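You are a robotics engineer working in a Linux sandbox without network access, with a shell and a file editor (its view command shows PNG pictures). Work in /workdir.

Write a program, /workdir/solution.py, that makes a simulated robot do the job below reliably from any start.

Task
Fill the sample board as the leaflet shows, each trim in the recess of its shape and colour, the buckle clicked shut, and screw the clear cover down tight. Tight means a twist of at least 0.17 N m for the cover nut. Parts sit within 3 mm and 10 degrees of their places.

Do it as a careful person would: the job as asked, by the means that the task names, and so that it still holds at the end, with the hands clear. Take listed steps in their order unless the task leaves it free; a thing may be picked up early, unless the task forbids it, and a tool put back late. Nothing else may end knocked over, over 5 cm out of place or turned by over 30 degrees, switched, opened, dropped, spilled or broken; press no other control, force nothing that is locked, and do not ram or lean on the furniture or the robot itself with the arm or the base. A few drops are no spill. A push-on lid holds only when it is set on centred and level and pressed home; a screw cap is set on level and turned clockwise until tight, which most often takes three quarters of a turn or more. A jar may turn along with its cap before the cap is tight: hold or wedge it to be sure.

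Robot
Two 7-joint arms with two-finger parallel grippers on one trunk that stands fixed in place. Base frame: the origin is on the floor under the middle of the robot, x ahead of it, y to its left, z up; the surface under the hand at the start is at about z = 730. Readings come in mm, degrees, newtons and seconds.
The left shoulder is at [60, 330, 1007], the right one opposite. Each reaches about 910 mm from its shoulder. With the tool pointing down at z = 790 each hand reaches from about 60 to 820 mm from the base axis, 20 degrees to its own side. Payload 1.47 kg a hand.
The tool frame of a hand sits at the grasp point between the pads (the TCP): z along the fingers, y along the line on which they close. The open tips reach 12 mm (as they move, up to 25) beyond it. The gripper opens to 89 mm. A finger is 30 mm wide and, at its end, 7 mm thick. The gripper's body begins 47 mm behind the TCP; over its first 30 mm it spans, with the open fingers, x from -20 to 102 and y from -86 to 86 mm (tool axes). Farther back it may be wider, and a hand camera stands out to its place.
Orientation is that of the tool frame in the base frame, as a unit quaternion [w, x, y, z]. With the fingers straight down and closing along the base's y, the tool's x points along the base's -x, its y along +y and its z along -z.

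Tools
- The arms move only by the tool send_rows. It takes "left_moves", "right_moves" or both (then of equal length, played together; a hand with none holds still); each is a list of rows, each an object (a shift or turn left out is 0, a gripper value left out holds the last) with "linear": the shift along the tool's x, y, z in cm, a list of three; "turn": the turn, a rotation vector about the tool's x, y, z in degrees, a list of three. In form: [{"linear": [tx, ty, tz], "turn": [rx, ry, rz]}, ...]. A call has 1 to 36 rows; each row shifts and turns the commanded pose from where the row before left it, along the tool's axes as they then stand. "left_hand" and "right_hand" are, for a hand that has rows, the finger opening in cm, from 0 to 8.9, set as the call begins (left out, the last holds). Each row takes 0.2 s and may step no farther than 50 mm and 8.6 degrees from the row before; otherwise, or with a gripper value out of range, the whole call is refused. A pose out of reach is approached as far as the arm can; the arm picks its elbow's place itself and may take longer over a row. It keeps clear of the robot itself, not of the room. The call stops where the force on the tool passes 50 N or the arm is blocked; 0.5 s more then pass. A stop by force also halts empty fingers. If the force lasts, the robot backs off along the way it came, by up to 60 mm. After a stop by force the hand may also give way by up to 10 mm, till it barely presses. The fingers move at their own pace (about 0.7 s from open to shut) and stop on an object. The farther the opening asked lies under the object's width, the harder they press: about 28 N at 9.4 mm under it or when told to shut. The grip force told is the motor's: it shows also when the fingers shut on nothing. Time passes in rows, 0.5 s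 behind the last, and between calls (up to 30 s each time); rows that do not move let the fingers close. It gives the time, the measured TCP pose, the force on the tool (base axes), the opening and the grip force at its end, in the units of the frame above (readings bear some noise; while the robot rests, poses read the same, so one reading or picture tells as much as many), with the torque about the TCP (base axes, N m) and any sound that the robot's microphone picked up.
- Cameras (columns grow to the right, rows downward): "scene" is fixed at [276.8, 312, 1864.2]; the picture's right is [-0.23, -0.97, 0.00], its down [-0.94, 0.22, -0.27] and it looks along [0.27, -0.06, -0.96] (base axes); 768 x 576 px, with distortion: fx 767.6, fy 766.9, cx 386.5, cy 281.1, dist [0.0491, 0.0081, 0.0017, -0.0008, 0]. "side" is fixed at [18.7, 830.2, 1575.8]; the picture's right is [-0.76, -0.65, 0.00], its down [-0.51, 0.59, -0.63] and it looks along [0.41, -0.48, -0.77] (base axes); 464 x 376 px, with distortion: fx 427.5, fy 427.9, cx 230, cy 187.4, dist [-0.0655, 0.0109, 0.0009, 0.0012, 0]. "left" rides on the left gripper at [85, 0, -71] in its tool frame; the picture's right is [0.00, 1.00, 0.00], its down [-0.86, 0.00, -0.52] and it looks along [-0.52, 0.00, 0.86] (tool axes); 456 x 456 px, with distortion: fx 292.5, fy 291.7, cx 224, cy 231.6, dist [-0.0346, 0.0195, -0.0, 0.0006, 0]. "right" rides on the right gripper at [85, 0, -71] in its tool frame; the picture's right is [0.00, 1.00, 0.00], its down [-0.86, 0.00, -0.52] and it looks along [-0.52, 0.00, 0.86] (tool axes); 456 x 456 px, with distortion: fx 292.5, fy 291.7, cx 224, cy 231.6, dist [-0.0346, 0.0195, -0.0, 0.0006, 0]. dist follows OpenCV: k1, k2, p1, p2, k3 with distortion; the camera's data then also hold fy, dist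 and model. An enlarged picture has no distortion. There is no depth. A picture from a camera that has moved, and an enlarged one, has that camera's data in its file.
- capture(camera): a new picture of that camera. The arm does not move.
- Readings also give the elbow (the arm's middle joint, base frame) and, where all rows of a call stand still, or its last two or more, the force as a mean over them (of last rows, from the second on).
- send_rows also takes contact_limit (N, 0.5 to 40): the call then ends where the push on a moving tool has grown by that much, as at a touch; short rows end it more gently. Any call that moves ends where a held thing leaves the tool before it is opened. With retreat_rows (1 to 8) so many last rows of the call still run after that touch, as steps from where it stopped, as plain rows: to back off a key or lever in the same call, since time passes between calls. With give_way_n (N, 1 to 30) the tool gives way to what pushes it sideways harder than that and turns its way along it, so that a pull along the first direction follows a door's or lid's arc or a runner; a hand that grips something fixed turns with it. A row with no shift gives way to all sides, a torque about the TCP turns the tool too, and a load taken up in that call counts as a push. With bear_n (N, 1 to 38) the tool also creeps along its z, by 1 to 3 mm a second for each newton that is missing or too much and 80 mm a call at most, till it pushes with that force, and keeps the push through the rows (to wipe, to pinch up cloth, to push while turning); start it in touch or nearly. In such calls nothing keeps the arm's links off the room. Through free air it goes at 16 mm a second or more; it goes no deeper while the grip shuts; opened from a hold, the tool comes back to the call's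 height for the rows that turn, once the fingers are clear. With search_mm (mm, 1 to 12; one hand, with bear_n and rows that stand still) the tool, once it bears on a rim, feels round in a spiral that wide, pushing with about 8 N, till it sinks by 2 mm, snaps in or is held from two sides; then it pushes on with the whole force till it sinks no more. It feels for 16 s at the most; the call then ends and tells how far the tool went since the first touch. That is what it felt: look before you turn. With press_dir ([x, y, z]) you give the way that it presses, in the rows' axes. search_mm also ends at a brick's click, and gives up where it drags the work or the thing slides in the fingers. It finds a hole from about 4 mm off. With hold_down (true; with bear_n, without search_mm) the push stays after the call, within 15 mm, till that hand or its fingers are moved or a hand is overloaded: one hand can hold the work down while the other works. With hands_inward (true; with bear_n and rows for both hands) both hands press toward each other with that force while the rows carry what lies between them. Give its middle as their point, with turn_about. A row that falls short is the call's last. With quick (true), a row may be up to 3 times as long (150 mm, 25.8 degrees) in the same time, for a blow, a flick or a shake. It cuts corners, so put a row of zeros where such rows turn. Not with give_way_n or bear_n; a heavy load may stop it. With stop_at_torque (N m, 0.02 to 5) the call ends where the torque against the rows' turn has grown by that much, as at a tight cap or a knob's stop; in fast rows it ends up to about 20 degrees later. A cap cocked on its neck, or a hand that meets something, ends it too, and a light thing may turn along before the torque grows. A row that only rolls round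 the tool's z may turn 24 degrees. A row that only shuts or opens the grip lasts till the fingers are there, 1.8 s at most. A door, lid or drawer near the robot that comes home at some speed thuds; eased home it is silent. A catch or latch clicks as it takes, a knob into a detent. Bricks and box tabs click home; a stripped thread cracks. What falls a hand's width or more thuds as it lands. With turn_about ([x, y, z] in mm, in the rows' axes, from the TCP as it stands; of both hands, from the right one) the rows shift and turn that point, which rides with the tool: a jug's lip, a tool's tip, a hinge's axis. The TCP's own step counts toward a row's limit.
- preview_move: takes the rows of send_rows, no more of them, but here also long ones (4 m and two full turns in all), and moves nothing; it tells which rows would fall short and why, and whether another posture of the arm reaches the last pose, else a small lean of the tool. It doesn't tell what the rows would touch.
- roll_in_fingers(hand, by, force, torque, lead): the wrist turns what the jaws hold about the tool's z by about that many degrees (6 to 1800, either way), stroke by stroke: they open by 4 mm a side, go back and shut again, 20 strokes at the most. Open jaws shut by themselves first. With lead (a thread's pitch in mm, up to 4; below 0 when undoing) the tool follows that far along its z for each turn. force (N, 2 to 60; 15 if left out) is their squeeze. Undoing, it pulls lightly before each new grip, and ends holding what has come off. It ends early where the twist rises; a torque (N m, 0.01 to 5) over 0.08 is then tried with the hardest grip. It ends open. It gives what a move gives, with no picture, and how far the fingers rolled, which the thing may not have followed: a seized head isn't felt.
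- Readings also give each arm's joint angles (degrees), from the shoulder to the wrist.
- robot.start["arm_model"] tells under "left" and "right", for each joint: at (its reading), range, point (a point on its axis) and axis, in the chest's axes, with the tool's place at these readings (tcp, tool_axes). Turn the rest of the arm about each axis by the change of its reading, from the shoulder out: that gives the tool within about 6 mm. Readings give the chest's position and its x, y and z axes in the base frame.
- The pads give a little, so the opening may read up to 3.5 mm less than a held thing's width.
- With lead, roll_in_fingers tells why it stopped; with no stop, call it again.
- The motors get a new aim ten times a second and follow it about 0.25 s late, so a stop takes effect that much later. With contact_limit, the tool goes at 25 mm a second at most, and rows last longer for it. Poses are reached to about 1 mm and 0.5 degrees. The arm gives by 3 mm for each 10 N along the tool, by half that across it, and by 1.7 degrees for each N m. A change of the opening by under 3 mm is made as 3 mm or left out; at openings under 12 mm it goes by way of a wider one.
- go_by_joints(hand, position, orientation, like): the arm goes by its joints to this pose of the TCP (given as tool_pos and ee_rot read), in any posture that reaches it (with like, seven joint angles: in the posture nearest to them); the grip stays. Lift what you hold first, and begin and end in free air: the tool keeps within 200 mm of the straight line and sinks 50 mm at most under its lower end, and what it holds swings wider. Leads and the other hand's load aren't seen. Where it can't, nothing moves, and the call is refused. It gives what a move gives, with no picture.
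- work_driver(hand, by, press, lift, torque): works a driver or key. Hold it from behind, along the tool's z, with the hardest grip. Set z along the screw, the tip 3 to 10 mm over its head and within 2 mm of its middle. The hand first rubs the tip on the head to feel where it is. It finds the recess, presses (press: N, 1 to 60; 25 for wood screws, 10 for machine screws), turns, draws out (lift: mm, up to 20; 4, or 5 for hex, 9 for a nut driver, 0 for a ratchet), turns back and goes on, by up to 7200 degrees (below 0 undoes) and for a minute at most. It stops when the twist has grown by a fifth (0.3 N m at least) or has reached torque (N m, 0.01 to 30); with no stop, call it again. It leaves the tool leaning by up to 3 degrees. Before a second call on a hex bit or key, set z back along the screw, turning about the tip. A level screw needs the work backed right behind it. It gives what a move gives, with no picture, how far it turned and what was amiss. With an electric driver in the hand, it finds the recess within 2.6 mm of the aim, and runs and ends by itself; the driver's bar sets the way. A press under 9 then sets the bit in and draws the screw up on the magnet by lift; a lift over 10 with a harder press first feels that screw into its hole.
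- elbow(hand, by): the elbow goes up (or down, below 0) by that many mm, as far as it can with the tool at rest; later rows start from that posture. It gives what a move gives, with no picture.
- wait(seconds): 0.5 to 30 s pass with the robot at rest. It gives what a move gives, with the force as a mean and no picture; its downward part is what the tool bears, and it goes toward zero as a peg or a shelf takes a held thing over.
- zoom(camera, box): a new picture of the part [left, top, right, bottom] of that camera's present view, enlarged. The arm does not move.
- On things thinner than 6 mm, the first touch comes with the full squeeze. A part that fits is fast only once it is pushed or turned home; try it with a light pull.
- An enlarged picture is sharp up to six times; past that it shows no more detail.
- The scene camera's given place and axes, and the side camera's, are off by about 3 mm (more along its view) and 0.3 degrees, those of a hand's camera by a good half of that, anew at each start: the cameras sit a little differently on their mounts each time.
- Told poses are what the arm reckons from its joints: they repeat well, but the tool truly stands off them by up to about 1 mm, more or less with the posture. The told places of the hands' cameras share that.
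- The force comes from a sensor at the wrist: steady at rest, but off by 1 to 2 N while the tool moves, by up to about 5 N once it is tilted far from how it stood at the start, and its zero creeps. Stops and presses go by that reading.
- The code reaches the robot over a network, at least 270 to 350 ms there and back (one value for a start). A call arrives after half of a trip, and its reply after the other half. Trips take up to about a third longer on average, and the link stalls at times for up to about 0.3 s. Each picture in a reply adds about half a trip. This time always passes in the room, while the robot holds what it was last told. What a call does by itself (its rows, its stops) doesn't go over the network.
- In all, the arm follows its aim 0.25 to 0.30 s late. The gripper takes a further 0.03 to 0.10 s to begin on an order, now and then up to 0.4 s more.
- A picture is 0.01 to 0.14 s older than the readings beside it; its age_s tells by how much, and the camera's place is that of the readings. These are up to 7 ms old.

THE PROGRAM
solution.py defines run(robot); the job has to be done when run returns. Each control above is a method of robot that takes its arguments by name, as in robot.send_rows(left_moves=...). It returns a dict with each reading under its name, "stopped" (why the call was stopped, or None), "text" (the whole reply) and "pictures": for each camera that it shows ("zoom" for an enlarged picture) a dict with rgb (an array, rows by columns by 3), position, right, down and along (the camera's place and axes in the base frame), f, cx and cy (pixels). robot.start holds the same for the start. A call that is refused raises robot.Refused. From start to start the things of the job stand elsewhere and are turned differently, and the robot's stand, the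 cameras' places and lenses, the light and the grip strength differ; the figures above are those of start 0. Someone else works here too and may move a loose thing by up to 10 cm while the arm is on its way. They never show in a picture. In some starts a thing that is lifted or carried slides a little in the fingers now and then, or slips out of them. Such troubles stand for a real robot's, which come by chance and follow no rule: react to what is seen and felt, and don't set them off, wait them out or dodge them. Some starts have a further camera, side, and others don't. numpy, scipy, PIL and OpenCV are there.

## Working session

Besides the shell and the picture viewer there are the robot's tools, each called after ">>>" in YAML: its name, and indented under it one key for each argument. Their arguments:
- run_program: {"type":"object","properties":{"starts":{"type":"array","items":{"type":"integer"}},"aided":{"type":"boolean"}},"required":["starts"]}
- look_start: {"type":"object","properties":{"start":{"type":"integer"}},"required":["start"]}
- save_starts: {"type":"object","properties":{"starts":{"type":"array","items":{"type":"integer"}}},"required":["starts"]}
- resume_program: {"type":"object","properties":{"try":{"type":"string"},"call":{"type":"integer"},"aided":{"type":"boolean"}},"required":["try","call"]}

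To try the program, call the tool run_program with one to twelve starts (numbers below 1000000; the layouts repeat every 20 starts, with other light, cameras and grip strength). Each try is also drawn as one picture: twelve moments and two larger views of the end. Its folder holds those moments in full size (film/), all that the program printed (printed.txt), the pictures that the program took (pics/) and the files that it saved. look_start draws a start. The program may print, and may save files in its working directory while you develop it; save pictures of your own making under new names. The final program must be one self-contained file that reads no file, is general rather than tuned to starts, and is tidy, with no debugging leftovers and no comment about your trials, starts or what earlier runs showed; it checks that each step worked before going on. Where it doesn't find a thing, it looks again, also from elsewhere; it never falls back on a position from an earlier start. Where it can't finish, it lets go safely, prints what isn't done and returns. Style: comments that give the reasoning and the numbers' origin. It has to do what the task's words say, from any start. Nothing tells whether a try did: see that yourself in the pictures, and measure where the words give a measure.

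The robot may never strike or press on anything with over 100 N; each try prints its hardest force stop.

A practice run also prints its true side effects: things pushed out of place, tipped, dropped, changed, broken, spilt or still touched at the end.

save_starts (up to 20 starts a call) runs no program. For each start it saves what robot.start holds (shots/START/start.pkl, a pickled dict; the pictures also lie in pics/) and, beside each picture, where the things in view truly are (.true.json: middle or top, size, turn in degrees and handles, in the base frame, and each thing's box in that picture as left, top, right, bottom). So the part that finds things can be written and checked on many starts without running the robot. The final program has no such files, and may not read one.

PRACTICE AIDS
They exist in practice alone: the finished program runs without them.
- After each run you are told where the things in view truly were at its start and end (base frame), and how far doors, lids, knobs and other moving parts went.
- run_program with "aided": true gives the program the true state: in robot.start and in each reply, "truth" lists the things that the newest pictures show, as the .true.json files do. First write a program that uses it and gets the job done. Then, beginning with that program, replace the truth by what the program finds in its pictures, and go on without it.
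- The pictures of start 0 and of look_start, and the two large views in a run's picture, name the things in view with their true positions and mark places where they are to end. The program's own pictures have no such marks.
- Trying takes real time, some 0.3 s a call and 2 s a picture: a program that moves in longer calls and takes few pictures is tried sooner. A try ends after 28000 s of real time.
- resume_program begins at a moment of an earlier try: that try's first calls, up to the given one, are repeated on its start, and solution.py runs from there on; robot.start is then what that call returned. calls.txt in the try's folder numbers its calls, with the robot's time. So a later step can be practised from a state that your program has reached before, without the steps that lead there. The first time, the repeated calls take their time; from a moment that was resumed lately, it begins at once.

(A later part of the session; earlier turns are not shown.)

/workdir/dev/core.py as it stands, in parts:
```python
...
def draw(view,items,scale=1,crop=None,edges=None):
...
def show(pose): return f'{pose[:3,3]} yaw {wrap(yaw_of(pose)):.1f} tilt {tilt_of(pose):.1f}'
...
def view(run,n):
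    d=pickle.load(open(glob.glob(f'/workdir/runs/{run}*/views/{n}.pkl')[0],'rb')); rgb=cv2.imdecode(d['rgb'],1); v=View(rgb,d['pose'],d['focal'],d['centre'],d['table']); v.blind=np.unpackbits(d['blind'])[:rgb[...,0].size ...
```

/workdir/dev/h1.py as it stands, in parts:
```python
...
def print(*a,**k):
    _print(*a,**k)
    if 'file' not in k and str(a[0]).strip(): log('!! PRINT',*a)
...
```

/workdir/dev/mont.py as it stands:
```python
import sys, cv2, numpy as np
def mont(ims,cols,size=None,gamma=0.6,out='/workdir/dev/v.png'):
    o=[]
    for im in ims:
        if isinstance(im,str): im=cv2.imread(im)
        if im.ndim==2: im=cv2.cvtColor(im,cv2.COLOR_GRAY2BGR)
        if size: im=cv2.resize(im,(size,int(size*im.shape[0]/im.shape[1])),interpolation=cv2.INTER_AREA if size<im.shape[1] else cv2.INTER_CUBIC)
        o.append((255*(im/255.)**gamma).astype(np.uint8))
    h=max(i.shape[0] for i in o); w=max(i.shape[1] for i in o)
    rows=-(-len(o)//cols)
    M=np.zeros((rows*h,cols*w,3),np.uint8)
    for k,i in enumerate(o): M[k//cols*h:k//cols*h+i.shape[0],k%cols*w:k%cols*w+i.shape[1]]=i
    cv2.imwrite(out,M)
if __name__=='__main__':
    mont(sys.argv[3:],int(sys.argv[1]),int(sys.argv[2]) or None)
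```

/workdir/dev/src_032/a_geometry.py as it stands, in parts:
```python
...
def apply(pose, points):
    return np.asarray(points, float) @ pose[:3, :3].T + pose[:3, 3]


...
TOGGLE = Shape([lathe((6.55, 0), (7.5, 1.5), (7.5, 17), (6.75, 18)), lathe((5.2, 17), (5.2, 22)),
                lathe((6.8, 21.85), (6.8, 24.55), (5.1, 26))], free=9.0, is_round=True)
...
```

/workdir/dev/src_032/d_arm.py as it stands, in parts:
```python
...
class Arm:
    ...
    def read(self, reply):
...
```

```bash
cd /workdir && cat dev/core.py; cat dev/h1.py; ls runs/032_start80 runs/032_start80/views | head -30
```

```text
import glob,sys,pickle,json,time
sys.path.insert(0,'/workdir/dev')
exec(compile(''.join(open(f).read() for f in sorted(glob.glob('/workdir/src/*.py'))),'/workdir/dev/joined.py','exec'))
open('/workdir/dev/joined.py','w').write(''.join(open(f).read() for f in sorted(glob.glob('/workdir/src/*.py'))))
from mont import mont
np.set_printoptions(precision=2,suppress=True,linewidth=200)
def draw(view,items,scale=1,crop=None,edges=None):
    im=(255*(view.rgb/255.)**.6).astype(np.uint8)[:,:,::-1]; o=np.zeros(2)
    if crop is not None:
        c=view.project(crop[0]); r=int(crop[1]/view.pixel_size(crop[0])); o=np.rint(c)-r
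        im=cv2.getRectSubPix(np.ascontiguousarray(im),(2*r+1,2*r+1),tuple(np.rint(c))); scale=crop[2]/(2*r+1)
    im=cv2.resize(im,None,fx=scale,fy=scale,interpolation=cv2.INTER_CUBIC if scale>1 else cv2.INTER_AREA)
    for shape,pose in items:
        p,n=(edges or visible_edges)(view,shape,pose)
        for u in (view.project(apply(pose,p))-o+.5)*scale-.5:
            if abs(u).max()<1e4: cv2.circle(im,tuple(np.rint(u*16).astype(int)),14,(0,0,255),-1,cv2.LINE_AA,4)
    return im
def show(pose): return f'{pose[:3,3]} yaw {wrap(yaw_of(pose)):.1f} tilt {tilt_of(pose):.1f}'
def oldview(run,name):
    pic=list(pickle.load(open(f'/workdir/runs/{run}/{name}.pkl','rb'))['pictures'].values())[0]
    D0=np.load('/workdir/dev/ba.npy')[:6]+np.array([0,.517,-.856,0,0,0])*5.8
    T=shift(*(pic['position']-[0,0,730])); T[:3,:3]=Rotation.from_matrix(np.array([pic['right'],pic['down'],pic['along']]).T).as_matrix()
    return View(pic['rgb'],T@shift(*D0[:3])@turn(*D0[3:]),pic['f'],(pic['cx'],pic['cy']))
def load(run,name):
    d=pickle.load(open(f'/workdir/runs/{run}/{name}.pkl','rb')); v=View(d['rgb'],d['pose'],d['focal'],d['centre'],d.get('table',np.float32((-.44,4.35,.03)))); v.blind=d['blind']; v.d=d; return v
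def blinded(view,im):
    c,_=cv2.findContours(cv2.resize(view.blind.astype(np.uint8),im.shape[1::-1],interpolation=cv2.INTER_NEAREST),cv2.RETR_LIST,cv2.CHAIN_APPROX_SIMPLE)
    return cv2.drawContours(np.ascontiguousarray(im),c,-1,(0,255,255),1)

def view(run,n):
    d=pickle.load(open(glob.glob(f'/workdir/runs/{run}*/views/{n}.pkl')[0],'rb')); rgb=cv2.imdecode(d['rgb'],1); v=View(rgb,d['pose'],d['focal'],d['centre'],d['table']); v.blind=np.unpackbits(d['blind'])[:rgb[...,0].size].reshape(rgb.shape[:2])>0; v.d=d; return v

# ---- dev harness
import pickle, time, os, traceback, sys, functools
np.set_printoptions(precision=2,suppress=True,linewidth=200)
class H: spent={}; f=None; t0=time.time(); n=0; truth={}; clock=0; depth=0; calls=0; job=None
def log(*a):
    if H.f is None: H.f=open('log.txt','w')
    print(f'{H.calls:4d} {H.clock:5.0f}'+' '*H.depth,*a,file=H.f,flush=True)
def show(pose): return 'None' if pose is None else f'{pose[:3,3]} yaw {wrap(yaw_of(pose)):.1f} tilt {tilt_of(pose):.1f}'
def vs_truth(thing,pose):
    if not H.truth or thing.shape in (NUT,PLUG,COVER): return ''
    m=apply(pose,thing.shape.middle); t=min(H.truth,key=lambda t:norm(np.array(t['centre'])-(0,0,730)-m))
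    return f"truth err {m-t['centre']+(0,0,730)} {wrap(yaw_of(pose)-t['yaw']+(90 if thing.shape is SOCKET else 0),180):.0f} tilt {t['tilt']}"
class Spy:
    def __init__(s,robot): s.r=robot; s.start=robot.start; s.Refused=robot.Refused
    def __getattr__(s,k):
        def call(**kw):
            t=time.time()
            try: r=getattr(s.r,k)(**kw)
            except s.Refused as e: log('!! REFUSED',k,e); raise
            H.spent[k]=H.spent.get(k,0)+time.time()-t; H.last=r; H.calls+=1; H.clock=r.get('clock',H.clock)
            if k=='zoom' and r.get('truth'): H.truth=r['truth'] if isinstance(r['truth'],list) else r['truth']['things']
            for l in r['text'].splitlines():
                if 'heard' in l: log('!!',l)
            known=('clock','left_','right_','left joints','right joints','chest','heard','stopped','picture','stops so far')
            odd=[l for l in r['text'].splitlines() if l.strip() and not l.startswith(known)]
            if odd and k=='send_rows' and not r.get('stopped'): log('!! text',odd)
            if r.get('stopped') and not ('contact_limit' in kw or 'stop_at_torque' in kw) or 'left the' in str(r.get('stopped')) or 'passed its limit' in str(r.get('stopped')): log('!! stopped',k,r['stopped'])
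            return r
        return call
def hook(cls,name,after=None,before=None):
    f=getattr(cls,name)
    def g(*a,**k):
        b=before(*a,**k) if before else None
        try: r=f(*a,**k)
        except Setback as e:
            if not hasattr(e,"logged"):
                e.logged=1; log('!! SETBACK in',name,e,sups())
                if name=='pass_over': log('!! goal',show(a[2]),'at',show(a[1].pose),a[1].joints)
            raise
        if after: after(r,b,*a,**k)
        return r
    setattr(cls,name,g)
def keepview(v,b,s,*a,**k):
    H.n+=1; v.n=H.n; os.makedirs('views',exist_ok=True)
    pickle.dump(dict(rgb=cv2.imencode('.png',v.rgb)[1],pose=v.pose,focal=v.focal,centre=v.centre,blind=np.packbits(v.blind),table=v.table,tool=getattr(s,'pose',None),gap=getattr(s,'gap',None),held=s.hold.pose if getattr(s,'hold',None) else None,board=H.job.bench.board,rack=H.job.bench.rack,truth=H.truth,poses={t.name:t.pose for t in H.job.bench.known()}),open(f'views/{H.n}.pkl','wb'))
Arm.force=property(lambda s:np.array(H.last.get(s.side+'_wrist_force',(0,0,0))))
_best_of=best_of; H.sup=[]
def best_of(fits):
    f=_best_of(fits); fr=sys._getframe(1).f_code.co_name
    if fr not in ('likeliest','<listcomp>'): H.sup.append(round(float(f.support),2))
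    return f
def sups(): s,H.sup=H.sup,[]; return f'sup {s[-4:]} view {H.n}'
_print=print
def print(*a,**k):
    _print(*a,**k)
    if 'file' not in k and str(a[0]).strip(): log('!! PRINT',*a)
hook(Arm,'look',keepview); hook(Camera,'overview',lambda v,b,s,n: keepview(v,b,s) if n==3 else None)
hook(Arm,'calibrate',lambda r,b,s: log('cal',s.side,round(r,2),s.camera.error[:3,3]))
hook(Arm,'raise_elbow',lambda r,b,s: log('elbow',b.round(),'->',s.joints.round()) if b is not s.joints and abs(s.joints[2])>30 else None,lambda s:s.joints)
hook(Arm,'true_up',lambda r,b,s,*a: log('true up',rotation_of(inv(b)@s.camera.error)),lambda s,*a:s.camera.error)
hook(Handler,'__init__',lambda r,b,s,robot: setattr(H,'job',s))
hook(Bench,'recheck',lambda r,b,s,v: log('recheck lost',[t.name for t in b if t.pose is None],'board',s.board is not None),lambda s,v:s.known())
hook(Bench,'survey',lambda r,b,s,v: log('survey',show(s.board),'missing',[p.name for p in s.parts+[s.cover] if p.pose is None],sups()))
hook(Handler,'pass_over'); hook(Handler,'widen_gap',lambda r,b,s,t: log('!! widen',(inv(s.bench.board)@s.fitter.pose)[:3,3],s.fitter.force))
hook(Arm,'set_out',lambda r,b,s,g: log('set out',s.side,s.linkage.polar(s.pose).round(),s.joints.round()))
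hook(Handler,'measure_board',lambda r,b,s: log('board',show(s.bench.board),sups()))
hook(Bench,'track_board',lambda r,b,s,*a: log('  track',apply(s.board@inv(b),H.job.fitter.pose[:3,3])-H.job.fitter.pose[:3,3],round(yaw_of(s.board)-yaw_of(b),2),sups()),lambda s,*a:s.board)
hook(Handler,'locate',lambda r,b,s,arm,t,V: log(' locate',t.name,show(t.pose),'moved',t.middle-b,vs_truth(t,t.pose),sups()),lambda s,arm,t,V:t.middle)
hook(Handler,'seize',lambda r,b,s,arm,t,g: log(' take',t.name,arm.side,g.kind,'polar',arm.linkage.polar(g.tool).round(),'gap',round(g.gap),round(g.width,1),arm.gap,H.last[arm.side+'_grip_force'],'N held',arm.hold.pose[:3,3],'F',arm.force,sups()))
hook(Handler,'take'); hook(Handler,'put_aside',lambda r,b,s,arm,g: log(' aside',show(g)))
hook(Job,'slide_off_rim',lambda r,b,s,t: log('!! slide',r))
hook(Bench,'guess_place',lambda r,b,s,v,t: log('!! guess',t.name,show(r)))
hook(Planner,'mere_look',lambda r,b,s,t: log('!! mere look',t.name,show(t.pose)))
hook(Arm,'see_hold',lambda r,b,arm: log('  hold',(arm.hold.pose-b)[:3,3],rotation_of(arm.hold.pose@inv(b)),vs_truth(arm.hold.thing,arm.carried()),sups()),lambda arm:arm.hold.pose)
hook(Arm,'lower',lambda r,b,arm,pose,*a,**k: log('  lower',(inv(pose)@arm.carried())[:3,3],round(wrap(yaw_of(arm.carried())-yaw_of(pose)),1),'F',arm.force))
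hook(Handler,'empty_hands',lambda r,b,s: log('emptied',b) if b else None,lambda s:[(a.hold.thing.name,a.gap) for a in s.arms if a.hold])
hook(Job,'is_seated',lambda r,b,s,t,*a: log('SEATED' if r else '!! NOT seated',t.name,show(inv(s.bench.board@t.seat)@t.pose),vs_truth(t,t.pose),sups()))
hook(Job,'plug_offset',lambda r,b,s: log('plug offset',round(r,2),'gap before',b,show(inv(s.bench.socket.pose)@s.bench.plug.pose),sups()),lambda s:(H.squeezed if hasattr(H,'squeezed') else None))
hook(Arm,'grip',None,lambda s,g: setattr(H,'squeezed',(s.gap,H.last.get(s.side+'_grip_force'),s.force)))
hook(Job,'start_plug',lambda r,b,s,p: log('pushed',(inv(s.bench.socket.pose)@s.fitter.pose)[:3,3]-(38.3,0,0),s.fitter.force,s.fitter.stopped))
hook(Job,'measure_cover',lambda r,b,s: log('cover',show(s.bench.cover.pose),'rel',show(inv(s.bench.board)@s.bench.cover.pose),sups()))
hook(Job,'grip_nut',lambda r,b,s,n,roll: log('  nut',n.pose[:3,3]-(s.bench.board@n.seat)[:3,3],roll,'preload',round(r,2),s.fitter.gap,sups()))
hook(Job,'turn_nut',lambda r,b,s,*a: log('  turn',a,r,round(b-s.fitter.linkage.polar(s.fitter.pose)[3]),H.squeezed),lambda s,*a:s.fitter.linkage.polar(s.fitter.pose)[3])
hook(Job,'set_on_stud',lambda r,b,s,n: log('on stud',n.pose[:3,3]-(s.bench.board@n.seat)[:3,3],sups()))
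for _n in ('seat_trim','shut_buckle','lay_cover','screw_down','check_trims'): hook(Job,_n,lambda r,b,s,*a,_n=_n: log('DONE',_n,*[t.name for t in a]) if _n!='seat_trim' else None)
_fit_in_recess=fit_in_recess
def fit_in_recess(V,shape,seat):
    f=_fit_in_recess(V,shape,seat)
    if sys._getframe(1).f_code.co_name=='check_trims': log('  check',show(inv(seat)@f.pose),round(f.support,2),sits_home(shape,inv(seat)@f.pose))
    return f
def prepare(job): pass
def run(robot):
    try:
        job=Job(Spy(robot)); prepare(job)
        try: job.work()
        finally: job.finish()
    except Exception: log('!!',traceback.format_exc())
    log('real',round(time.time()-H.t0),{k:round(v) for k,v in H.spent.items()},'cpu',round(time.process_time()))
    _print(' '*3000)
runs/032_start80:
calls.txt
film
film.png
log.txt
pics
printed.txt
solution.py
views

runs/032_start80/views:
1.pkl
10.pkl
100.pkl
101.pkl
102.pkl
103.pkl
104.pkl
105.pkl
106.pkl
107.pkl
108.pkl
109.pkl
11.pkl
110.pkl
111.pkl
112.pkl
113.pkl
114.pkl
115.pkl
```

```bash
cd /workdir && cat src/a_geometry.py
```

```text
"""Fill the sample board, click the buckle shut and screw the cover down.

The scene camera tells roughly where things lie.  Every grasp and every fit is then measured
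with the camera of the hand that does it, by laying a model of the part over the edges in an
enlarged picture.  Each step checks its own result; after a setback the hands are emptied, the
table is surveyed anew and the step is taken up from what is found.

The file builds up from geometry, the things' shapes and picture fitting, through the arms and
the map of the bench, to the job's steps at the end.

Lengths are in mm and angles in degrees.  A pose is a 4 x 4 matrix in the base frame's axes,
with z counted from the table top.  Sizes of things and of the fingers are measured in rectified
close-ups; the limits of rows, grips and forces come from the robot's description.
"""
import itertools
from collections import namedtuple
from contextlib import suppress
from copy import copy
from functools import cache, cached_property

import cv2
import numpy as np
from numpy.linalg import inv, norm
from scipy.spatial import ConvexHull
from scipy.spatial.transform import Rotation


class Setback(Exception):
    """A step did not work; it may be tried again."""


# ---------------------------------------------------------------- geometry

def shift(x=0.0, y=0.0, z=0.0):
    pose = np.eye(4)
    pose[:3, 3] = x, y, z
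    return pose


def turn(x=0.0, y=0.0, z=0.0):
    """The pose turned by a rotation vector."""
    pose = np.eye(4)
    pose[:3, :3] = cv2.Rodrigues(np.radians([float(x), float(y), float(z)]))[0]
    return pose


def level(x, y, z, yaw):
    """An upright pose."""
    return shift(x, y, z) @ turn(z=yaw)


def apply(pose, points):
    return np.asarray(points, float) @ pose[:3, :3].T + pose[:3, 3]


def rotation_of(pose):
    return Rotation.from_matrix(pose[:3, :3]).as_rotvec(degrees=True)


def between(first, last, share):
    """The pose a share of the way from one to another."""
    way, swing = last[:3, 3] - first[:3, 3], rotation_of(inv(first) @ last)
    return shift(*way * share) @ first @ turn(*swing * share)


def bearing(vector):
    """A vector's direction, seen from above."""
    return np.degrees(np.arctan2(vector[1], vector[0]))


def yaw_of(pose):
    """Read off the y axis, which stays level when a hand leans or a part lies."""
    return bearing(pose[:3, 1]) - 90


def tilt_of(pose):
    return np.degrees(np.arccos(np.clip(pose[2, 2], -1, 1)))


def wrap(angle, period=360):
    return (angle + period / 2) % period - period / 2


def apart(first, second):
    """The distance between two poses, seen from above."""
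    return norm(first[:2, 3] - second[:2, 3])


def arc(radius, first=0, last=360, centre=(0, 0), step=10):
    angles = np.radians(np.linspace(first, last, int(abs(last - first) / step) + 1))
    return np.c_[np.cos(angles), np.sin(angles)] * radius + centre


def rounded(left, right, low, high, low_radius=0.0, high_radius=None):
    """A rectangle with round corners."""
    a, b = low_radius, low_radius if high_radius is None else high_radius
    corners = ((b, right - b, high - b), (b, left + b, high - b),
               (a, left + a, low + a), (a, right - a, low + a))
    return np.vstack([arc(radius, 90 * k, 90 * k + 90, (x, y))
                      for k, (radius, x, y) in enumerate(corners)])


def at_height(loop, z):
    return np.c_[np.asarray(loop, float), np.full(len(loop), float(z))]


def prism(loop, low, high):
    return np.vstack([at_height(loop, low), at_height(loop, high)])


def box(xs, ys, zs):
    """All points with these coordinates."""
    return np.array(list(itertools.product(xs, ys, zs)), float)


def lathe(*profile, centre=(0, 0)):
    """A round solid from (radius, height) pairs."""
    return np.vstack([at_height(arc(radius, centre=centre), z) for radius, z in profile])


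def hull_order(points):
    return cv2.convexHull(np.ascontiguousarray(points[:, :2], np.float32), returnPoints=False)[:, 0]


def hull(points):
    return points[hull_order(points), :2]


def grown(loop, margin):
    """The convex hull of a loop, wider by a margin all round."""
    return hull((hull(loop)[:, None] + arc(margin, step=15)).reshape(-1, 2))


def depth_inside(polygon, points):
    """How far points lie inside a convex polygon as hull() gives it; negative outside."""
    sides = np.roll(polygon, -1, 0) - polygon
    long_enough = norm(sides, axis=1) > 1e-3
    sides, corners = sides[long_enough], polygon[long_enough]
    inward = np.c_[-sides[:, 1], sides[:, 0]] / norm(sides, axis=1)[:, None]
    return (points[..., :2] @ inward.T - (corners * inward).sum(1)).min(-1)


# ---------------------------------------------------------------- the things

class Shape:
    """A thing's form, standing on z = 0 and turned as it goes on the board.

    solids  corner points of the convex pieces that it is made of
    marks   closed lines that show as edges, on its underside (z = 0) or on upward faces
    free    how much of its foot the finger tips leave free
    handle  how far from its middle, along x, the fingers take it
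    """

    def __init__(self, solids, marks=(), free=0.0, handle=0.0, is_round=False):
        self.solids, self.marks, self.free, self.round = list(solids), list(marks), free, is_round
        self.rests = (0, 90, 180) if is_round else (0,)     # upright, lying, on its head
        self.points = np.vstack(self.solids)
        self.length, self.width, _ = np.ptp(self.points, axis=0)
        self.height = self.points[:, 2].max()
        self.middle = np.array([0, 0, self.height / 2])
        self.handle = self.middle + (handle, 0, 0)
        self.radius = norm(self.points - self.middle, axis=1).max()

    def at(self, pose):
        return [apply(pose, solid) for solid in self.solids]

    def resting(self, x, y, floor, yaw, rest=0):
        """Its pose when it rests on a floor with its middle over x, y."""
        pose = turn(z=yaw) @ turn(y=rest) @ shift(*-self.middle)
        return shift(x, y, floor - apply(pose, self.points)[:, 2].min()) @ pose

    @cached_property
    def skin(self):
        """Points spread over its surface."""
        corners = np.vstack([solid[ConvexHull(solid).simplices] for solid in self.solids])
        points = np.linspace(corners, np.roll(corners, 1, 1), 13)[:-1].reshape(-1, 3)
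        return points[np.unique(np.rint(points * (1, 1, 1.5)), axis=0, return_index=True)[1]]


def rope_lock():
    """A superelliptic body with two cord holes, and a thinner plunger that stands out."""
    circle = arc(1, step=6)
    oval = np.sign(circle) * abs(circle) ** (2 / 2.7)
    body, rim = oval * (21.05, 14.5) + (0, 4.3), oval * (20.7, 14.15) + (0, 4.3)
    tab, tab_rim = rounded(-18, 18, -18.5, 0, 9, 0), rounded(-17.7, 17.7, -18.2, 0, 8.7, 0)
    solids = [np.vstack([prism(body, 0.35, 10.75), prism(rim, 0, 11.1)]),
              np.vstack([prism(tab, 2.7, 8.5), prism(tab_rim, 2.4, 8.8)])]
    holes = [at_height(arc(3.95, centre=(u, 0.6)), 10.8) for u in (-9.65, 9.65)]
    return Shape(solids, holes + [at_height((body + rim) / 2, 11)], free=4.5)


def strap_ring(strap):
    """A half circle on 10 mm of straight side, with a wall of 4.5 mm."""
    u, v = strap / 2 + 4.5, strap / 4 + 7.25
    hole = rounded(4.5 - u, u - 4.5, 4.5 - v, v - 4.5, 0.3, u - 4.5)
    outline = rounded(-u, u, -v, v, 2.5, u)
    return Shape([prism(outline, 0, 6)], [at_height(hole, 6), at_height(outline, 6)], free=2.0)


def ladder_buckle(strap):
    """A plate 8 mm wider than its strap, with two slots by its square end."""
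    u, v = strap / 2 + 4, 0.275 * strap + 11
    slots = [at_height(rounded(4 - u, u - 4, low - v, high - v, 1.5), 8)
             for low, high in ((4.4, 8.6), (12.6, 17.3))]
    outline = rounded(-u, u, -v, v, 3, 9)
    return Shape([prism(outline, 0, 8)], slots + [at_height(outline, 8)], free=3.2)


def mirrored(half):
    """A closed line from its half on one side of the x axis."""
    half = np.array(half, float)
    return np.vstack([half, half[::-1] * (1, -1)])


def buckle_socket():
    """Tail, waist and mouth; the mouth opens toward +x."""
    tail, mouth = [(-19.95, 11), (-10, 16), (-5.9, 16)], [(7.3, 16), (19.85, 16)]
    notch = arc(7.4, -150, -30, (0.6, 19.45))
    pieces = [tail + [notch[3]], [(-8, 12.15), (8, 12.15)], [notch[-4]] + mouth]
    slot = at_height(rounded(-16.15, -12.45, -10.1, 10.1, 0.8), 13.1)
    return Shape([prism(mirrored(piece), 0.1, 13.3) for piece in pieces], [slot], free=5.0)


def buckle_plug():
    """A slotted head with three prongs toward -x."""
    prong = np.array([(5, 9.5), (-12.3, 9.5), (-22.8, 7.7), (-22.8, 9.5), (-18.1, 12.8), (5, 12.8)])
    pieces = [prong[[0, 1, 4, 5]], prong[[1, 2, 3, 4]] + [(1, 0), (0, 0), (0, 0), (0.3, 0)]]
    solids = [prism(piece * (1, side), 0.5, 6.8) for piece in pieces for side in (1, -1)]
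    solids += [prism(rounded(-18, 7, -2.5, 2.5, 2), 0.5, 6.8),
               prism(rounded(4, 22.8, -15.9, 15.9, 3), 0, 7.2)]
    slots = [at_height(rounded(u, u + 3.7, -12.5, 12.5, 1), 7.2) for u in (8.5, 15)]
    return Shape(solids, slots, free=1.5, handle=20)


LOCK, SOCKET, PLUG = rope_lock(), buckle_socket(), buckle_plug()
SOCKET_HALF, PLUG_HALF = SOCKET.length / 2, PLUG.length / 2
PLUG_HOME = shift(15.9, 0, 3.1)     # the plug in the socket's frame when the buckle is shut
RINGS = {strap: strap_ring(strap) for strap in (38, 25, 20)}
LADDERS = {strap: ladder_buckle(strap) for strap in (38, 25, 20)}
TOGGLE = Shape([lathe((6.55, 0), (7.5, 1.5), (7.5, 17), (6.75, 18)), lathe((5.2, 17), (5.2, 22)),
                lathe((6.8, 21.85), (6.8, 24.55), (5.1, 26))], free=9.0, is_round=True)
NUT = Shape([lathe((6.8, 0), (6.8, 5)), lathe((10.75, 3.8), (10.75, 12.4), (10.4, 12.8))],
            [lathe(circle) for circle in ((3.4, 12.8), (10.4, 12.8), (3.4, 0), (6.8, 0))],
            free=4.0, is_round=True)

# The rings and ladder buckles wait on the two rails of a wooden rack.
RACK_TOP, RAIL_TOP, RAILS = 12.0, 19.0, np.array([2.0, -63.0])
RACK = Shape([prism(rounded(-115, 115, -90, 90), 0, RACK_TOP)]
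             + [prism(rounded(-110, 110, y - 7, y + 7), RACK_TOP, RAIL_TOP) for y in RAILS])

# The board's own frame has its origin on the table under its middle, x along its
# rows (to the right as one reads it) and y toward the row of rope locks.
BOARD_HALF, BOARD_TOP, RECESS_DEPTH = np.array([148.0, 107.0]), 15.0, 3.0
POST_TOP, COVER_THICK = 41.0, 3.0
STUDS = np.array([(137.0, 96.0), (-137.0, -96.0)])
POSTS = np.vstack([STUDS, STUDS * (1, -1)])
POST = lathe((6, BOARD_TOP), (6, POST_TOP - 0.5), (5.5, POST_TOP))
STUD = Shape([lathe((3, 0), (3, 12), (2, 13))], [lathe((2, 13))])      # stands on its post
THREAD_START = 8.4      # how high over the post a nut rests before it is turned
BOARD = Shape([prism(rounded(-148, 148, -107, 107), 0, BOARD_TOP)]
              + [POST + (*post, 0) for post in POSTS]
              + [STUD.points + (*stud, POST_TOP) for stud in STUDS],
              [at_height(rounded(-148, 148, -107, 107), BOARD_TOP)])

# The clear cover shows by its dark frame, the rings round its holes and its knob.
# The points spread over its pane tell what it would touch.
KNOB = Shape([lathe((12, 10), (12, 22.7), (9.7, 25))], free=7.0, is_round=True)
PANE = box(np.linspace(-146, 146, 20), np.linspace(-105, 105, 15), (0,))
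COVER = Shape([np.vstack([prism(rounded(-148, 148, -107, 107, 5), 0, COVER_THICK), PANE])],
              [at_height(rounded(-144, 144, -103, 103), COVER_THICK)]
              + [lathe((ring, COVER_THICK), centre=stud) for ring in (3.9, 5.9) for stud in STUDS])

Trim = namedtuple("Trim", "name shape colour seat")     # seat: its pose in the board's frame


def trims():
    """What goes into the recesses, in the leaflet's order."""
    floor = BOARD_TOP - RECESS_DEPTH
    for colour, x in (("blue", 100), ("green", 50), ("yellow", 0), ("red", -50), ("white", -100)):
        yield Trim(f"{colour} rope lock", LOCK, colour, shift(x, 73.45, floor))
    for strap, x in ((38, 111), (25, 62), (20, 22)):
        yield Trim(f"{strap} mm strap ring", RINGS[strap], "black", shift(x, 12, floor))
    for strap, x in ((38, -33), (25, -80), (20, -118)):
        yield Trim(f"{strap} mm ladder buckle", LADDERS[strap], "black", shift(x, 12, floor))
    yield Trim("buckle socket", SOCKET, "black", shift(42, -58, floor))
    for colour, x in (("pink", -28), ("purple", -66), ("orange", -104)):
        yield Trim(f"{colour} toggle", TOGGLE, colour, shift(x, -58, floor))


# A recess has its trim's outline with this much play all round.
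RIMS = [at_height(grown(apply(trim.seat, trim.shape.points), 0.6 if trim.shape.round else 0.85),
                  BOARD_TOP) for trim in trims()]
```

```bash
cd /workdir && cat > dev/j1.py <<'E'
exec(open('/workdir/dev/core.py').read())
ims=[]
for n in (119,120,123,124):
    v=view('032_start80',n)
    ims.append(cv2.resize(draw(v,[]),(450,450)))
mont(ims,2) if 0 else cv2.imwrite('/workdir/dev/v.png',np.vstack([np.hstack(ims[:2]),np.hstack(ims[2:])]))
v=view('032_start80',124); B=v.d['board']
for k,p in v.d['poses'].items(): print(k,show(inv(B)@p))
p=v.d['poses']['orange toggle']; print(apply(inv(B)@p,TOGGLE.middle), (inv(B)@p)[:3,2])
E
python3 dev/j1.py; cat src/d_arm.py
```

```text
blue rope lock [100.    73.45  12.  ] yaw 0.0 tilt 0.0
green rope lock [50.   73.45 12.  ] yaw 0.0 tilt 0.0
yellow rope lock [ 0.   73.45 12.  ] yaw 0.0 tilt 0.0
red rope lock [-50.    73.45  12.  ] yaw 0.0 tilt 0.0
white rope lock [-100.     73.45   12.  ] yaw 0.0 tilt 0.0
38 mm strap ring [111.  12.  12.] yaw 0.0 tilt 0.0
25 mm strap ring [62. 12. 12.] yaw 0.0 tilt 0.0
20 mm strap ring [22. 12. 12.] yaw 0.0 tilt 0.0
38 mm ladder buckle [-33.  12.  12.] yaw 0.0 tilt 0.0
25 mm ladder buckle [-80.  12.  12.] yaw 0.0 tilt 0.0
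20 mm ladder buckle [-118.   12.   12.] yaw 0.0 tilt 0.0
buckle socket [ 42. -58.  12.] yaw 0.0 tilt 0.0
pink toggle [-28. -58.  12.] yaw 0.0 tilt 0.0
purple toggle [-66. -58.  12.] yaw 0.0 tilt 0.0
orange toggle [-31.39 -32.98  21.77] yaw -114.7 tilt 90.0
buckle plug [368.72 119.87  12.  ] yaw 1.5 tilt 0.0
far cover nut [  24.15 -143.85   -0.  ] yaw 91.5 tilt 0.0
near cover nut [ -82.16 -191.69    0.  ] yaw 90.5 tilt 0.0
cover [-304.24   24.32    0.  ] yaw 92.9 tilt 0.0
[-36.83 -44.78  21.77] [-0.42 -0.91  0.  ]


# ---------------------------------------------------------------- the arms

TABLE_Z = 730.0         # from the task's text
DOWN = turn(y=180)      # the tool with its fingers straight down
FINGER_HALF = 15.5      # half a finger's width
WIDE_OPEN = 88.7        # what the open jaws read
SQUEEZE = 12.0          # the full grip comes at 9.4 mm under a thing's width, or when told to shut
RELEASE = 7.0           # the jaws let go by opening twice as much as their pads give


def tip_reach(gap):
    """How far the finger tips stand beyond the TCP; they swing on an arc."""
    return np.interp(gap, (0, 15, 25, 35, 45, 55, 70, WIDE_OPEN),
                     (23.9, 25.0, 24.8, 24.3, 23.1, 21.6, 18.4, 12.2))


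def finger_solids(gap, margin=0.0):
    """Plate, rib and links of both fingers in the tool's frame."""
    tip, inner, outer = tip_reach(gap) + margin, gap / 2 - margin, gap / 2 + margin
    half = FINGER_HALF + margin
    plate = box((-half, half), (inner, outer + 7.6), (tip - 42, tip))
    rib = box((-8 - margin, 8 + margin), (inner, outer + 13), (tip - 42, tip - 8))
    links = np.vstack([box((-15, 15), (inner - 2, outer + 22), (tip - 40,)),
                       box((-15, 15), (max(inner - 25, 0), max(outer + 25, 62)), (-47,))])
    return [solid * (1, side, 1) for solid in (plate, rib, links) for side in (1, -1)]


@cache
def hand_points(gap):
    """Points spread through the hand and wrist, in the tool's frame."""
    tip, pad, half = tip_reach(gap), gap / 2, FINGER_HALF
    # For each block, the points' spacing and its spans in x, y and z.
    blocks = [(3, (-half, half), (pad, pad + 7.6), (tip - 9, tip)),             # finger tip
              (6, (-half, half), (pad, pad + 13), (tip - 40, tip - 9)),         # finger
              (10, (-15, 15), (pad, max(pad + 25, 62)), (-47, tip - 40)),       # links
              (15, (-28, 28), (0, 55), (-82, -47)),                             # body
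              (15, (70, 112), (0, 17), (-105, -62)),                            # camera
              (30, (-56, 70), (0, 55), (-330, -82))]                            # wrist
    points = np.vstack([box(*(np.linspace(*span, int(np.ptp(span) / step) + 2) for span in spans))
                        for step, *spans in blocks])
    return np.vstack([points, points * (1, -1, 1)])


def open_finger_tips():
    """The rubber pads and the plates behind them when the hand is wide open."""
    solids = []
    for half, end, faces in ((15.0, 10.8, (44.8, 47.3)), (15.55, 12.2, (47.0, 52.2))):
        solid = prism(rounded(-half, half, -25, end, 3.6), *faces)[:, [0, 2, 1]]
        solids += [solid, solid * (1, -1, 1)]
    return Shape(solids)


def tip_edges(view, shape, pose):
    points, normals = visible_edges(view, shape, pose, spacing=0.7)
    near_the_end = points[:, 2] > -3    # farther up, the rib and the links break the outline
    return points[near_the_end], normals[near_the_end]


def told_pose(picture):
    pose = shift(*(picture["position"] - np.array([0, 0, TABLE_Z])))
    axes = np.column_stack([picture["right"], picture["down"], picture["along"]])
    pose[:3, :3] = Rotation.from_matrix(axes).as_matrix()
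    return pose


class Camera:
    """Takes enlarged pictures only, since they come without distortion."""

    def __init__(self, robot, name):
        picture = robot.start["pictures"][name]
        self.robot, self.name = robot, name
        self.whole = View(picture["rgb"], told_pose(picture), picture["f"],
                          (picture["cx"], picture["cy"]))
        self.error = np.eye(4)      # its true pose in the frame of the told one

    def window(self, left, top, right, bottom):
        bounds = [int(left), int(top), int(right), int(bottom)]
        picture = self.robot.zoom(camera=self.name, box=bounds)["pictures"]["zoom"]
        self.whole.pose = told_pose(picture)
        return View(picture["rgb"], self.whole.pose @ self.error, picture["f"],
                    (picture["cx"], picture["cy"]), self.whole.table)

    def look(self, point, radius):
        """A picture of the ball round a point; past six times, enlarging shows no more."""
        size = self.whole.size
        share = np.clip(2 * radius / max(self.whole.pixel_size(point), 0.1) / size.min(), 1 / 6, 1)
        half = np.floor(size * share / 2)
        middle = np.clip(np.rint(self.whole.project(point)), half, size - half)
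        return self.window(*(middle - half), *(middle + half))

    def overview(self, times):
        """Everything in view, pieced together from times x times overlapping pictures."""
        size, focal, centre = self.whole.size, self.whole.focal * times, self.whole.centre * times
        rgb = np.zeros((*size[::-1] * times, 3), np.uint8)
        for place in np.array(list(np.ndindex(times, times))):
            tile = self.window(*np.maximum(place * size / times - 2, 0),
                               *np.minimum((place + 1) * size / times + 2, size))
            scale = focal / tile.focal
            cv2.warpAffine(tile.rgb, np.c_[scale * np.eye(2), centre - scale * tile.centre],
                           rgb.shape[1::-1], rgb, borderMode=cv2.BORDER_TRANSPARENT)
        view = View(rgb, tile.pose, focal, centre, self.whole.table)
        view.blind = ~rgb.any(2)
        return view


class Linkage:
    """An arm's joints, from the model that the robot gives."""

    def __init__(self, start, side):
        model = start["arm_model"][side]
        chest = np.subtract(start["chest position"], (0, 0, TABLE_Z))
        self.readings, self.range = np.array(model["at"]), np.array(model["range"])
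        self.points = model["point"] + chest
        self.axes = model["axis"] / norm(model["axis"], axis=1, keepdims=True)
        self.tool = shift(*(model["tcp"] + chest))
        self.tool[:3, :3] = np.transpose(model["tool_axes"])
        self.shoulder = self.points[0, :2]

    def forward(self, joints):
        """The tool's pose, and a point on each joint's axis with that axis."""
        moved, points, axes = np.eye(4), [], []
        for point, axis, angle in zip(self.points, self.axes, joints - self.readings):
            points.append(apply(moved, point))
            axes.append(moved[:3, :3] @ axis)
            moved = moved @ shift(*point) @ turn(*axis * angle) @ shift(*-point)
        return moved @ self.tool, np.array(points), np.array(axes)

    def polar(self, tool):
        """Bearing and distance from the shoulder, height, the wrist's roll and two leans."""
        away = tool[:2, 3] - self.shoulder
        local = turn(z=-bearing(away)) @ tool @ DOWN
        axis = np.cross((0, 0, 1), local[:3, 2])
        lean = axis / (norm(axis) + 1e-9) * tilt_of(local)
        roll = yaw_of(turn(*-lean) @ local) % 360
        return np.array([bearing(away), norm(away), tool[2, 3], roll, *lean[:2]])

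    def from_polar(self, heading, distance, z, roll, lean_x=0.0, lean_y=0.0):
        return (level(*self.shoulder, z, heading) @ shift(distance) @ turn(lean_x, lean_y)
                @ turn(z=roll) @ DOWN)

    def posture(self, tool, spare=6.0):
        """Joint angles for a pose with the elbow up and no joint at its stop, or None."""
        heading, _, _, roll = self.polar(tool)[:4]
        sign = np.sign(self.axes[0, 2])
        low, high = self.range[:, 0] + spare, self.range[:, 1] - spare
        low[3], low[5] = 24, 8      # keep off the stretched elbow and the straight wrist
        joints = np.clip([sign * heading, 30, 0, 100, 0, 70, sign * (180 - roll)], low, high)
        for _ in range(15):
            reached, points, axes = self.forward(joints)
            # A radian of error weighs as much as 300 mm.
            swing = np.radians(rotation_of(tool @ inv(reached)))
            miss = np.r_[tool[:3, 3] - reached[:3, 3], 300 * swing]
            if norm(miss) < 0.5:
                return joints
            rates = np.c_[np.cross(axes, reached[:3, 3] - points), 300 * axes].T
            rates[:, 2] = 0         # the upper arm does not roll, which keeps the elbow up
            step = np.degrees(rates.T @ np.linalg.solve(rates @ rates.T + 100 * np.eye(6), miss))
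            joints = np.clip(joints + step * min(1, 30 / abs(step).max()), low, high)
        return None


# What a hand holds, its pose in the tool's frame, and its width between the jaws.
Hold = namedtuple("Hold", "thing pose width")


class Arm:
    """One arm with its hand and camera."""

    def __init__(self, robot, side):
        self.robot, self.side = robot, side
        self.linkage, self.camera = Linkage(robot.start, side), Camera(robot, side)
        self.sounds = ""
        self.read(robot.start)
        self.aim = self.pose        # the commanded pose, on which rows build
        self.mount = inv(self.pose) @ self.camera.whole.pose
        # At rest the hand hangs beside the trunk, out of the other's way and the cameras' view.
        self.rest = self.linkage.from_polar(70 if side == "left" else -70, 330, 320, 180)
        self.hold = None

    def read(self, reply):
        w, x, y, z = reply[self.side + "_ee_rot"]
        self.pose = shift(*np.subtract(reply[self.side + "_tool_pos"], (0, 0, TABLE_Z)))
        self.pose[:3, :3] = Rotation.from_quat([x, y, z, w]).as_matrix()
        self.gap = reply[self.side + "_finger_gap"]
        self.moment = np.array(reply[self.side + "_moment"])
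        self.joints = np.array(reply[self.side + "_joint angles"])
        self.stopped = reply.get("stopped")
        lines = reply["text"].splitlines()
        self.sounds += "".join(line for line in lines if line.startswith("heard"))
        return reply

    @property
    def wrist(self):
        """The wrist's roll as commanded; 180 is the middle of its range."""
        return self.linkage.polar(self.aim)[3]

    # ---- its camera

    def look(self, point=None, radius=None):
        """A picture of a place, or of all in view, blind to the hand itself."""
        self.camera.whole.pose = self.pose @ self.mount @ self.camera.error
        view = self.camera.overview(2) if point is None else self.camera.look(point, radius)
        self.pose = self.camera.whole.pose @ inv(self.mount)
        hand = finger_solids(self.gap, 0.8) + [box((-38, 38), (-55, 55), (-60, -45))]
        return view.without([apply(self.pose, solid) for solid in hand], 0)

    def calibrate(self):
        """Find how the camera sits on its mount from how it sees the open fingers."""
        self.camera.error = np.eye(4)
        views = [self.look(apply(self.pose, (0, y, 3)), 27) for y in (45, -45)]
        for view in views:
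            view.pose, view.blind = self.mount, np.zeros_like(view.blind)
        tips, axes = open_finger_tips(), self.mount[:3, :3]
        # The told place is off by up to 4 mm across the view and twice that along it.
        guesses = box((-2.5, 0, 2.5), (-2.5, 0, 2.5), (-4, 0, 4)) @ axes.T
        fit = best_of(refine(views, tips, shift(*guess), (5, 5, 5, 0, 0, 0), 1.5, axes, tip_edges)
                      for guess in guesses)
        fit = refine(views, tips, fit.pose, (5, 5, 5, 0, 0, 0.3), 0.5, axes, tip_edges)
        self.camera.error = inv(fit.pose @ self.mount) @ self.mount
        return fit.support

    def true_up(self, views, board):
        """Find the camera's tilt, since the fingers fix its lines of sight only at their tips.

        Two opposite views, the second from where the hand stands, have to agree on the board.
        """
        for _ in range(3):
            first, second = (refine([view], BOARD, board, (9, 9, 1, 0, 0, 3)) for view in views)
            off = (first.pose - second.pose)[:3, 3] @ self.pose[:3, :3] / 2
            x, y, _ = np.degrees(off / views[1].pose[2, 3])
            from_tips = shift(z=-8) @ self.mount @ self.camera.error
            change = inv(from_tips) @ turn(-y, x) @ from_tips
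            self.camera.error = self.camera.error @ change
            for view in views:
                view.pose = view.pose @ change

    # ---- moves

    def reaches(self, tool):
        """Whether the hand gets to a pose and 50 mm over it, off its stop and both shoulders."""
        x, y, _ = apply(tool, hand_points(50)).T
        return (15 < self.linkage.polar(tool)[3] < 345
                and norm(np.c_[x, abs(y)] - abs(self.linkage.shoulder), axis=1).min() > 135
                and all(self.linkage.posture(shift(z=z) @ tool) is not None for z in (50, 0)))

    def over(self, pose, height, roll=180):
        """The tool straight down, so high over a pose."""
        heading, distance, z = self.linkage.polar(shift(*pose[:3, 3]) @ DOWN)[:3]
        return self.linkage.from_polar(heading, distance, z + height, roll)

    def has_handy(self, spot):
        """Whether a spot is in easy reach, with room between the shoulders to turn the hand."""
        own, other = norm(spot - self.linkage.shoulder * [(1, 1), (1, -1)], axis=1)
        return 280 < own < 660 and other > 280

    def send(self, poses, gap=None, **options):
        """One call of rows through these poses.  True unless it was stopped."""
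        steps = [inv(last) @ pose for last, pose in zip([self.aim] + poses, poses)]
        options[self.side + "_moves"] = [{"linear": (step[:3, 3] / 10).tolist(),
                                          "turn": rotation_of(step).tolist()} for step in steps]
        if gap is not None:
            options[self.side + "_hand"] = float(np.clip(gap / 10, 0, 8.9))
        stopped = self.read(self.robot.send_rows(**options))["stopped"]
        if stopped or norm((self.pose - poses[-1])[:3, 3]) > 5:
            self.aim = self.pose
        else:
            # Reckoning drifts over long ways while the arm dithers by 0.3 mm round its
            # aim, so the reading is trusted the more, the farther the hand has gone.
            trust = min(0.2 + norm(poses[-1][:3, 3] - self.aim[:3, 3]) / 300, 0.7)
            self.aim = between(poses[-1], self.pose, trust)
        return not stopped

    def move(self, *goals, pace=40.0, **options):
        """Straight through some poses, by pace mm and 8 degrees a row (50 and 8.6 are allowed)."""
        poses, last = [], self.aim
        for goal in goals:
            change = inv(last) @ goal
            count = int(max(norm(change[:3, 3]) / pace, norm(rotation_of(change)) / 8)) + 1
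            poses += [between(last, goal, k / count) for k in range(1, count + 1)]
            last = goal
        return all(self.send(poses[k:k + 36], **options) for k in range(0, len(poses), 36))

    def rise(self, height, **options):
        return self.move(shift(z=height) @ self.aim, **options)

    def roll(self, angle, pace=20.0, **options):
        """Turn about the fingers' axis, clockwise as seen from above."""
        count = int(abs(angle) / pace - 0.01) + 1
        poses = [self.aim @ turn(z=angle * k / count) for k in range(1, count + 1)]
        return self.send(poses, **options)

    def grip(self, gap):
        self.send([self.aim], gap)

    def raise_elbow(self):
        """Left to itself the elbow sags sideways over many moves."""
        if abs(np.prod(np.sin(np.radians(self.joints[1:3])))) > 0.4:
            self.read(self.robot.elbow(hand=self.side, by=300))

    def wound_up(self):
        """Whether the elbow has gone the wrong way round the shoulder's upright axis."""
        return abs(self.joints[0]) > 150

    def unfold(self, goal):
        """Go by joints, into the posture that all plans reckon with."""
        x, y, z, w = Rotation.from_matrix(goal[:3, :3]).as_quat().tolist()
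        self.read(self.robot.go_by_joints(
            hand=self.side, position=(goal[:3, 3] + (0, 0, TABLE_Z)).tolist(),
            orientation=[w, x, y, z], like=self.linkage.posture(goal).tolist()))
        self.aim = goal

    def set_out(self, goal):
        """Swing from the rest toward a goal by joints: rows would wind the shoulder to its stop.

        At this height the hand would meet the other arm after more than 125 degrees.
        """
        first, last = self.linkage.polar(self.rest), self.linkage.polar(goal)
        last = np.r_[np.clip(last[:2], (first[0] - 125, 380), (first[0] + 125, 540)), first[2:]]
        for place in np.linspace(first, last, int(abs(last[0] - first[0]) / 70) + 2)[1:]:
            self.unfold(self.linkage.from_polar(*place))

    def route(self, first, last):
        """Poses on an arc round the shoulder, on which the wrist does not pass its stop."""
        ends = self.linkage.polar(first), self.linkage.polar(last)
        count = int((abs(ends[1] - ends[0]) / (6, 70, 70, 14, 14, 14)).max()) + 2
        return [self.linkage.from_polar(*place) for place in np.linspace(*ends, count)]

    # ---- with a thing in the hand

    def bringing(self, pose):
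        """The tool's pose that brings the held thing to a pose."""
        return pose @ inv(self.hold.pose)

    def carried(self):
        """The held thing's pose."""
        return self.pose @ self.hold.pose

    def feel_hold(self):
        """Check that the jaws span what they should; pads that give read up to 3.5 mm short."""
        if self.hold and abs(self.gap - self.hold.width) >= 4:
            raise Setback(f"the {self.hold.thing.name} has slipped")

    def see_hold(self):
        """Measure how the held thing sits; gives the picture."""
        shape = self.hold.thing.shape
        if shape is COVER:
            view = self.look()
            fit = fit_held_cover(view, self.pose, self.carried())
        else:
            view = self.look(apply(self.carried(), shape.middle), shape.radius + 8)
            view.blind[:] = False
            fit = fit_held_part(view, self.pose, self.carried(), shape, self.gap)
        self.feel_hold()
        if fit.support < 0.4:
            raise Setback(f"the {self.hold.thing.name} has slid in the fingers")
        self.hold = self.hold._replace(pose=inv(self.pose) @ fit.pose)
        return view

    def lower(self, pose, above=6.0, push=3.0):
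        """Bring the held thing down to a pose, the last few mm slowly; tell how high it stops."""
        if self.aim[2, 3] < self.bringing(pose)[2, 3] + above - 1:
            self.rise(2.5)      # it may be bearing on something, and must not be dragged over it
        self.move(shift(z=above) @ self.bringing(pose), pace=5, contact_limit=6)
        self.feel_hold()
        self.move(shift(z=-2.5) @ self.bringing(pose), pace=1, contact_limit=push)
        self.feel_hold()
        return self.carried()[2, 3] - pose[2, 3]

    def ease_in(self, pose, step, slack, **how):
        """Lower the held thing into its place, and a step aside if it lands on the rim.

        The jaws centre it, so it is likeliest off along the pads.
        """
        nudges = ((0, 0), (-1, 0), (1, 0), (0, 1), (0, -1), (-2, 0), (2, 0), (0, 0))
        return any(self.lower(shift(*self.aim[:2, :2] @ nudge * step) @ pose, **how) < slack
                   for nudge in nudges)

    def release(self):
        self.hold.thing.pose, width, self.hold = self.carried(), self.hold.width, None
        self.grip(width + RELEASE)
```

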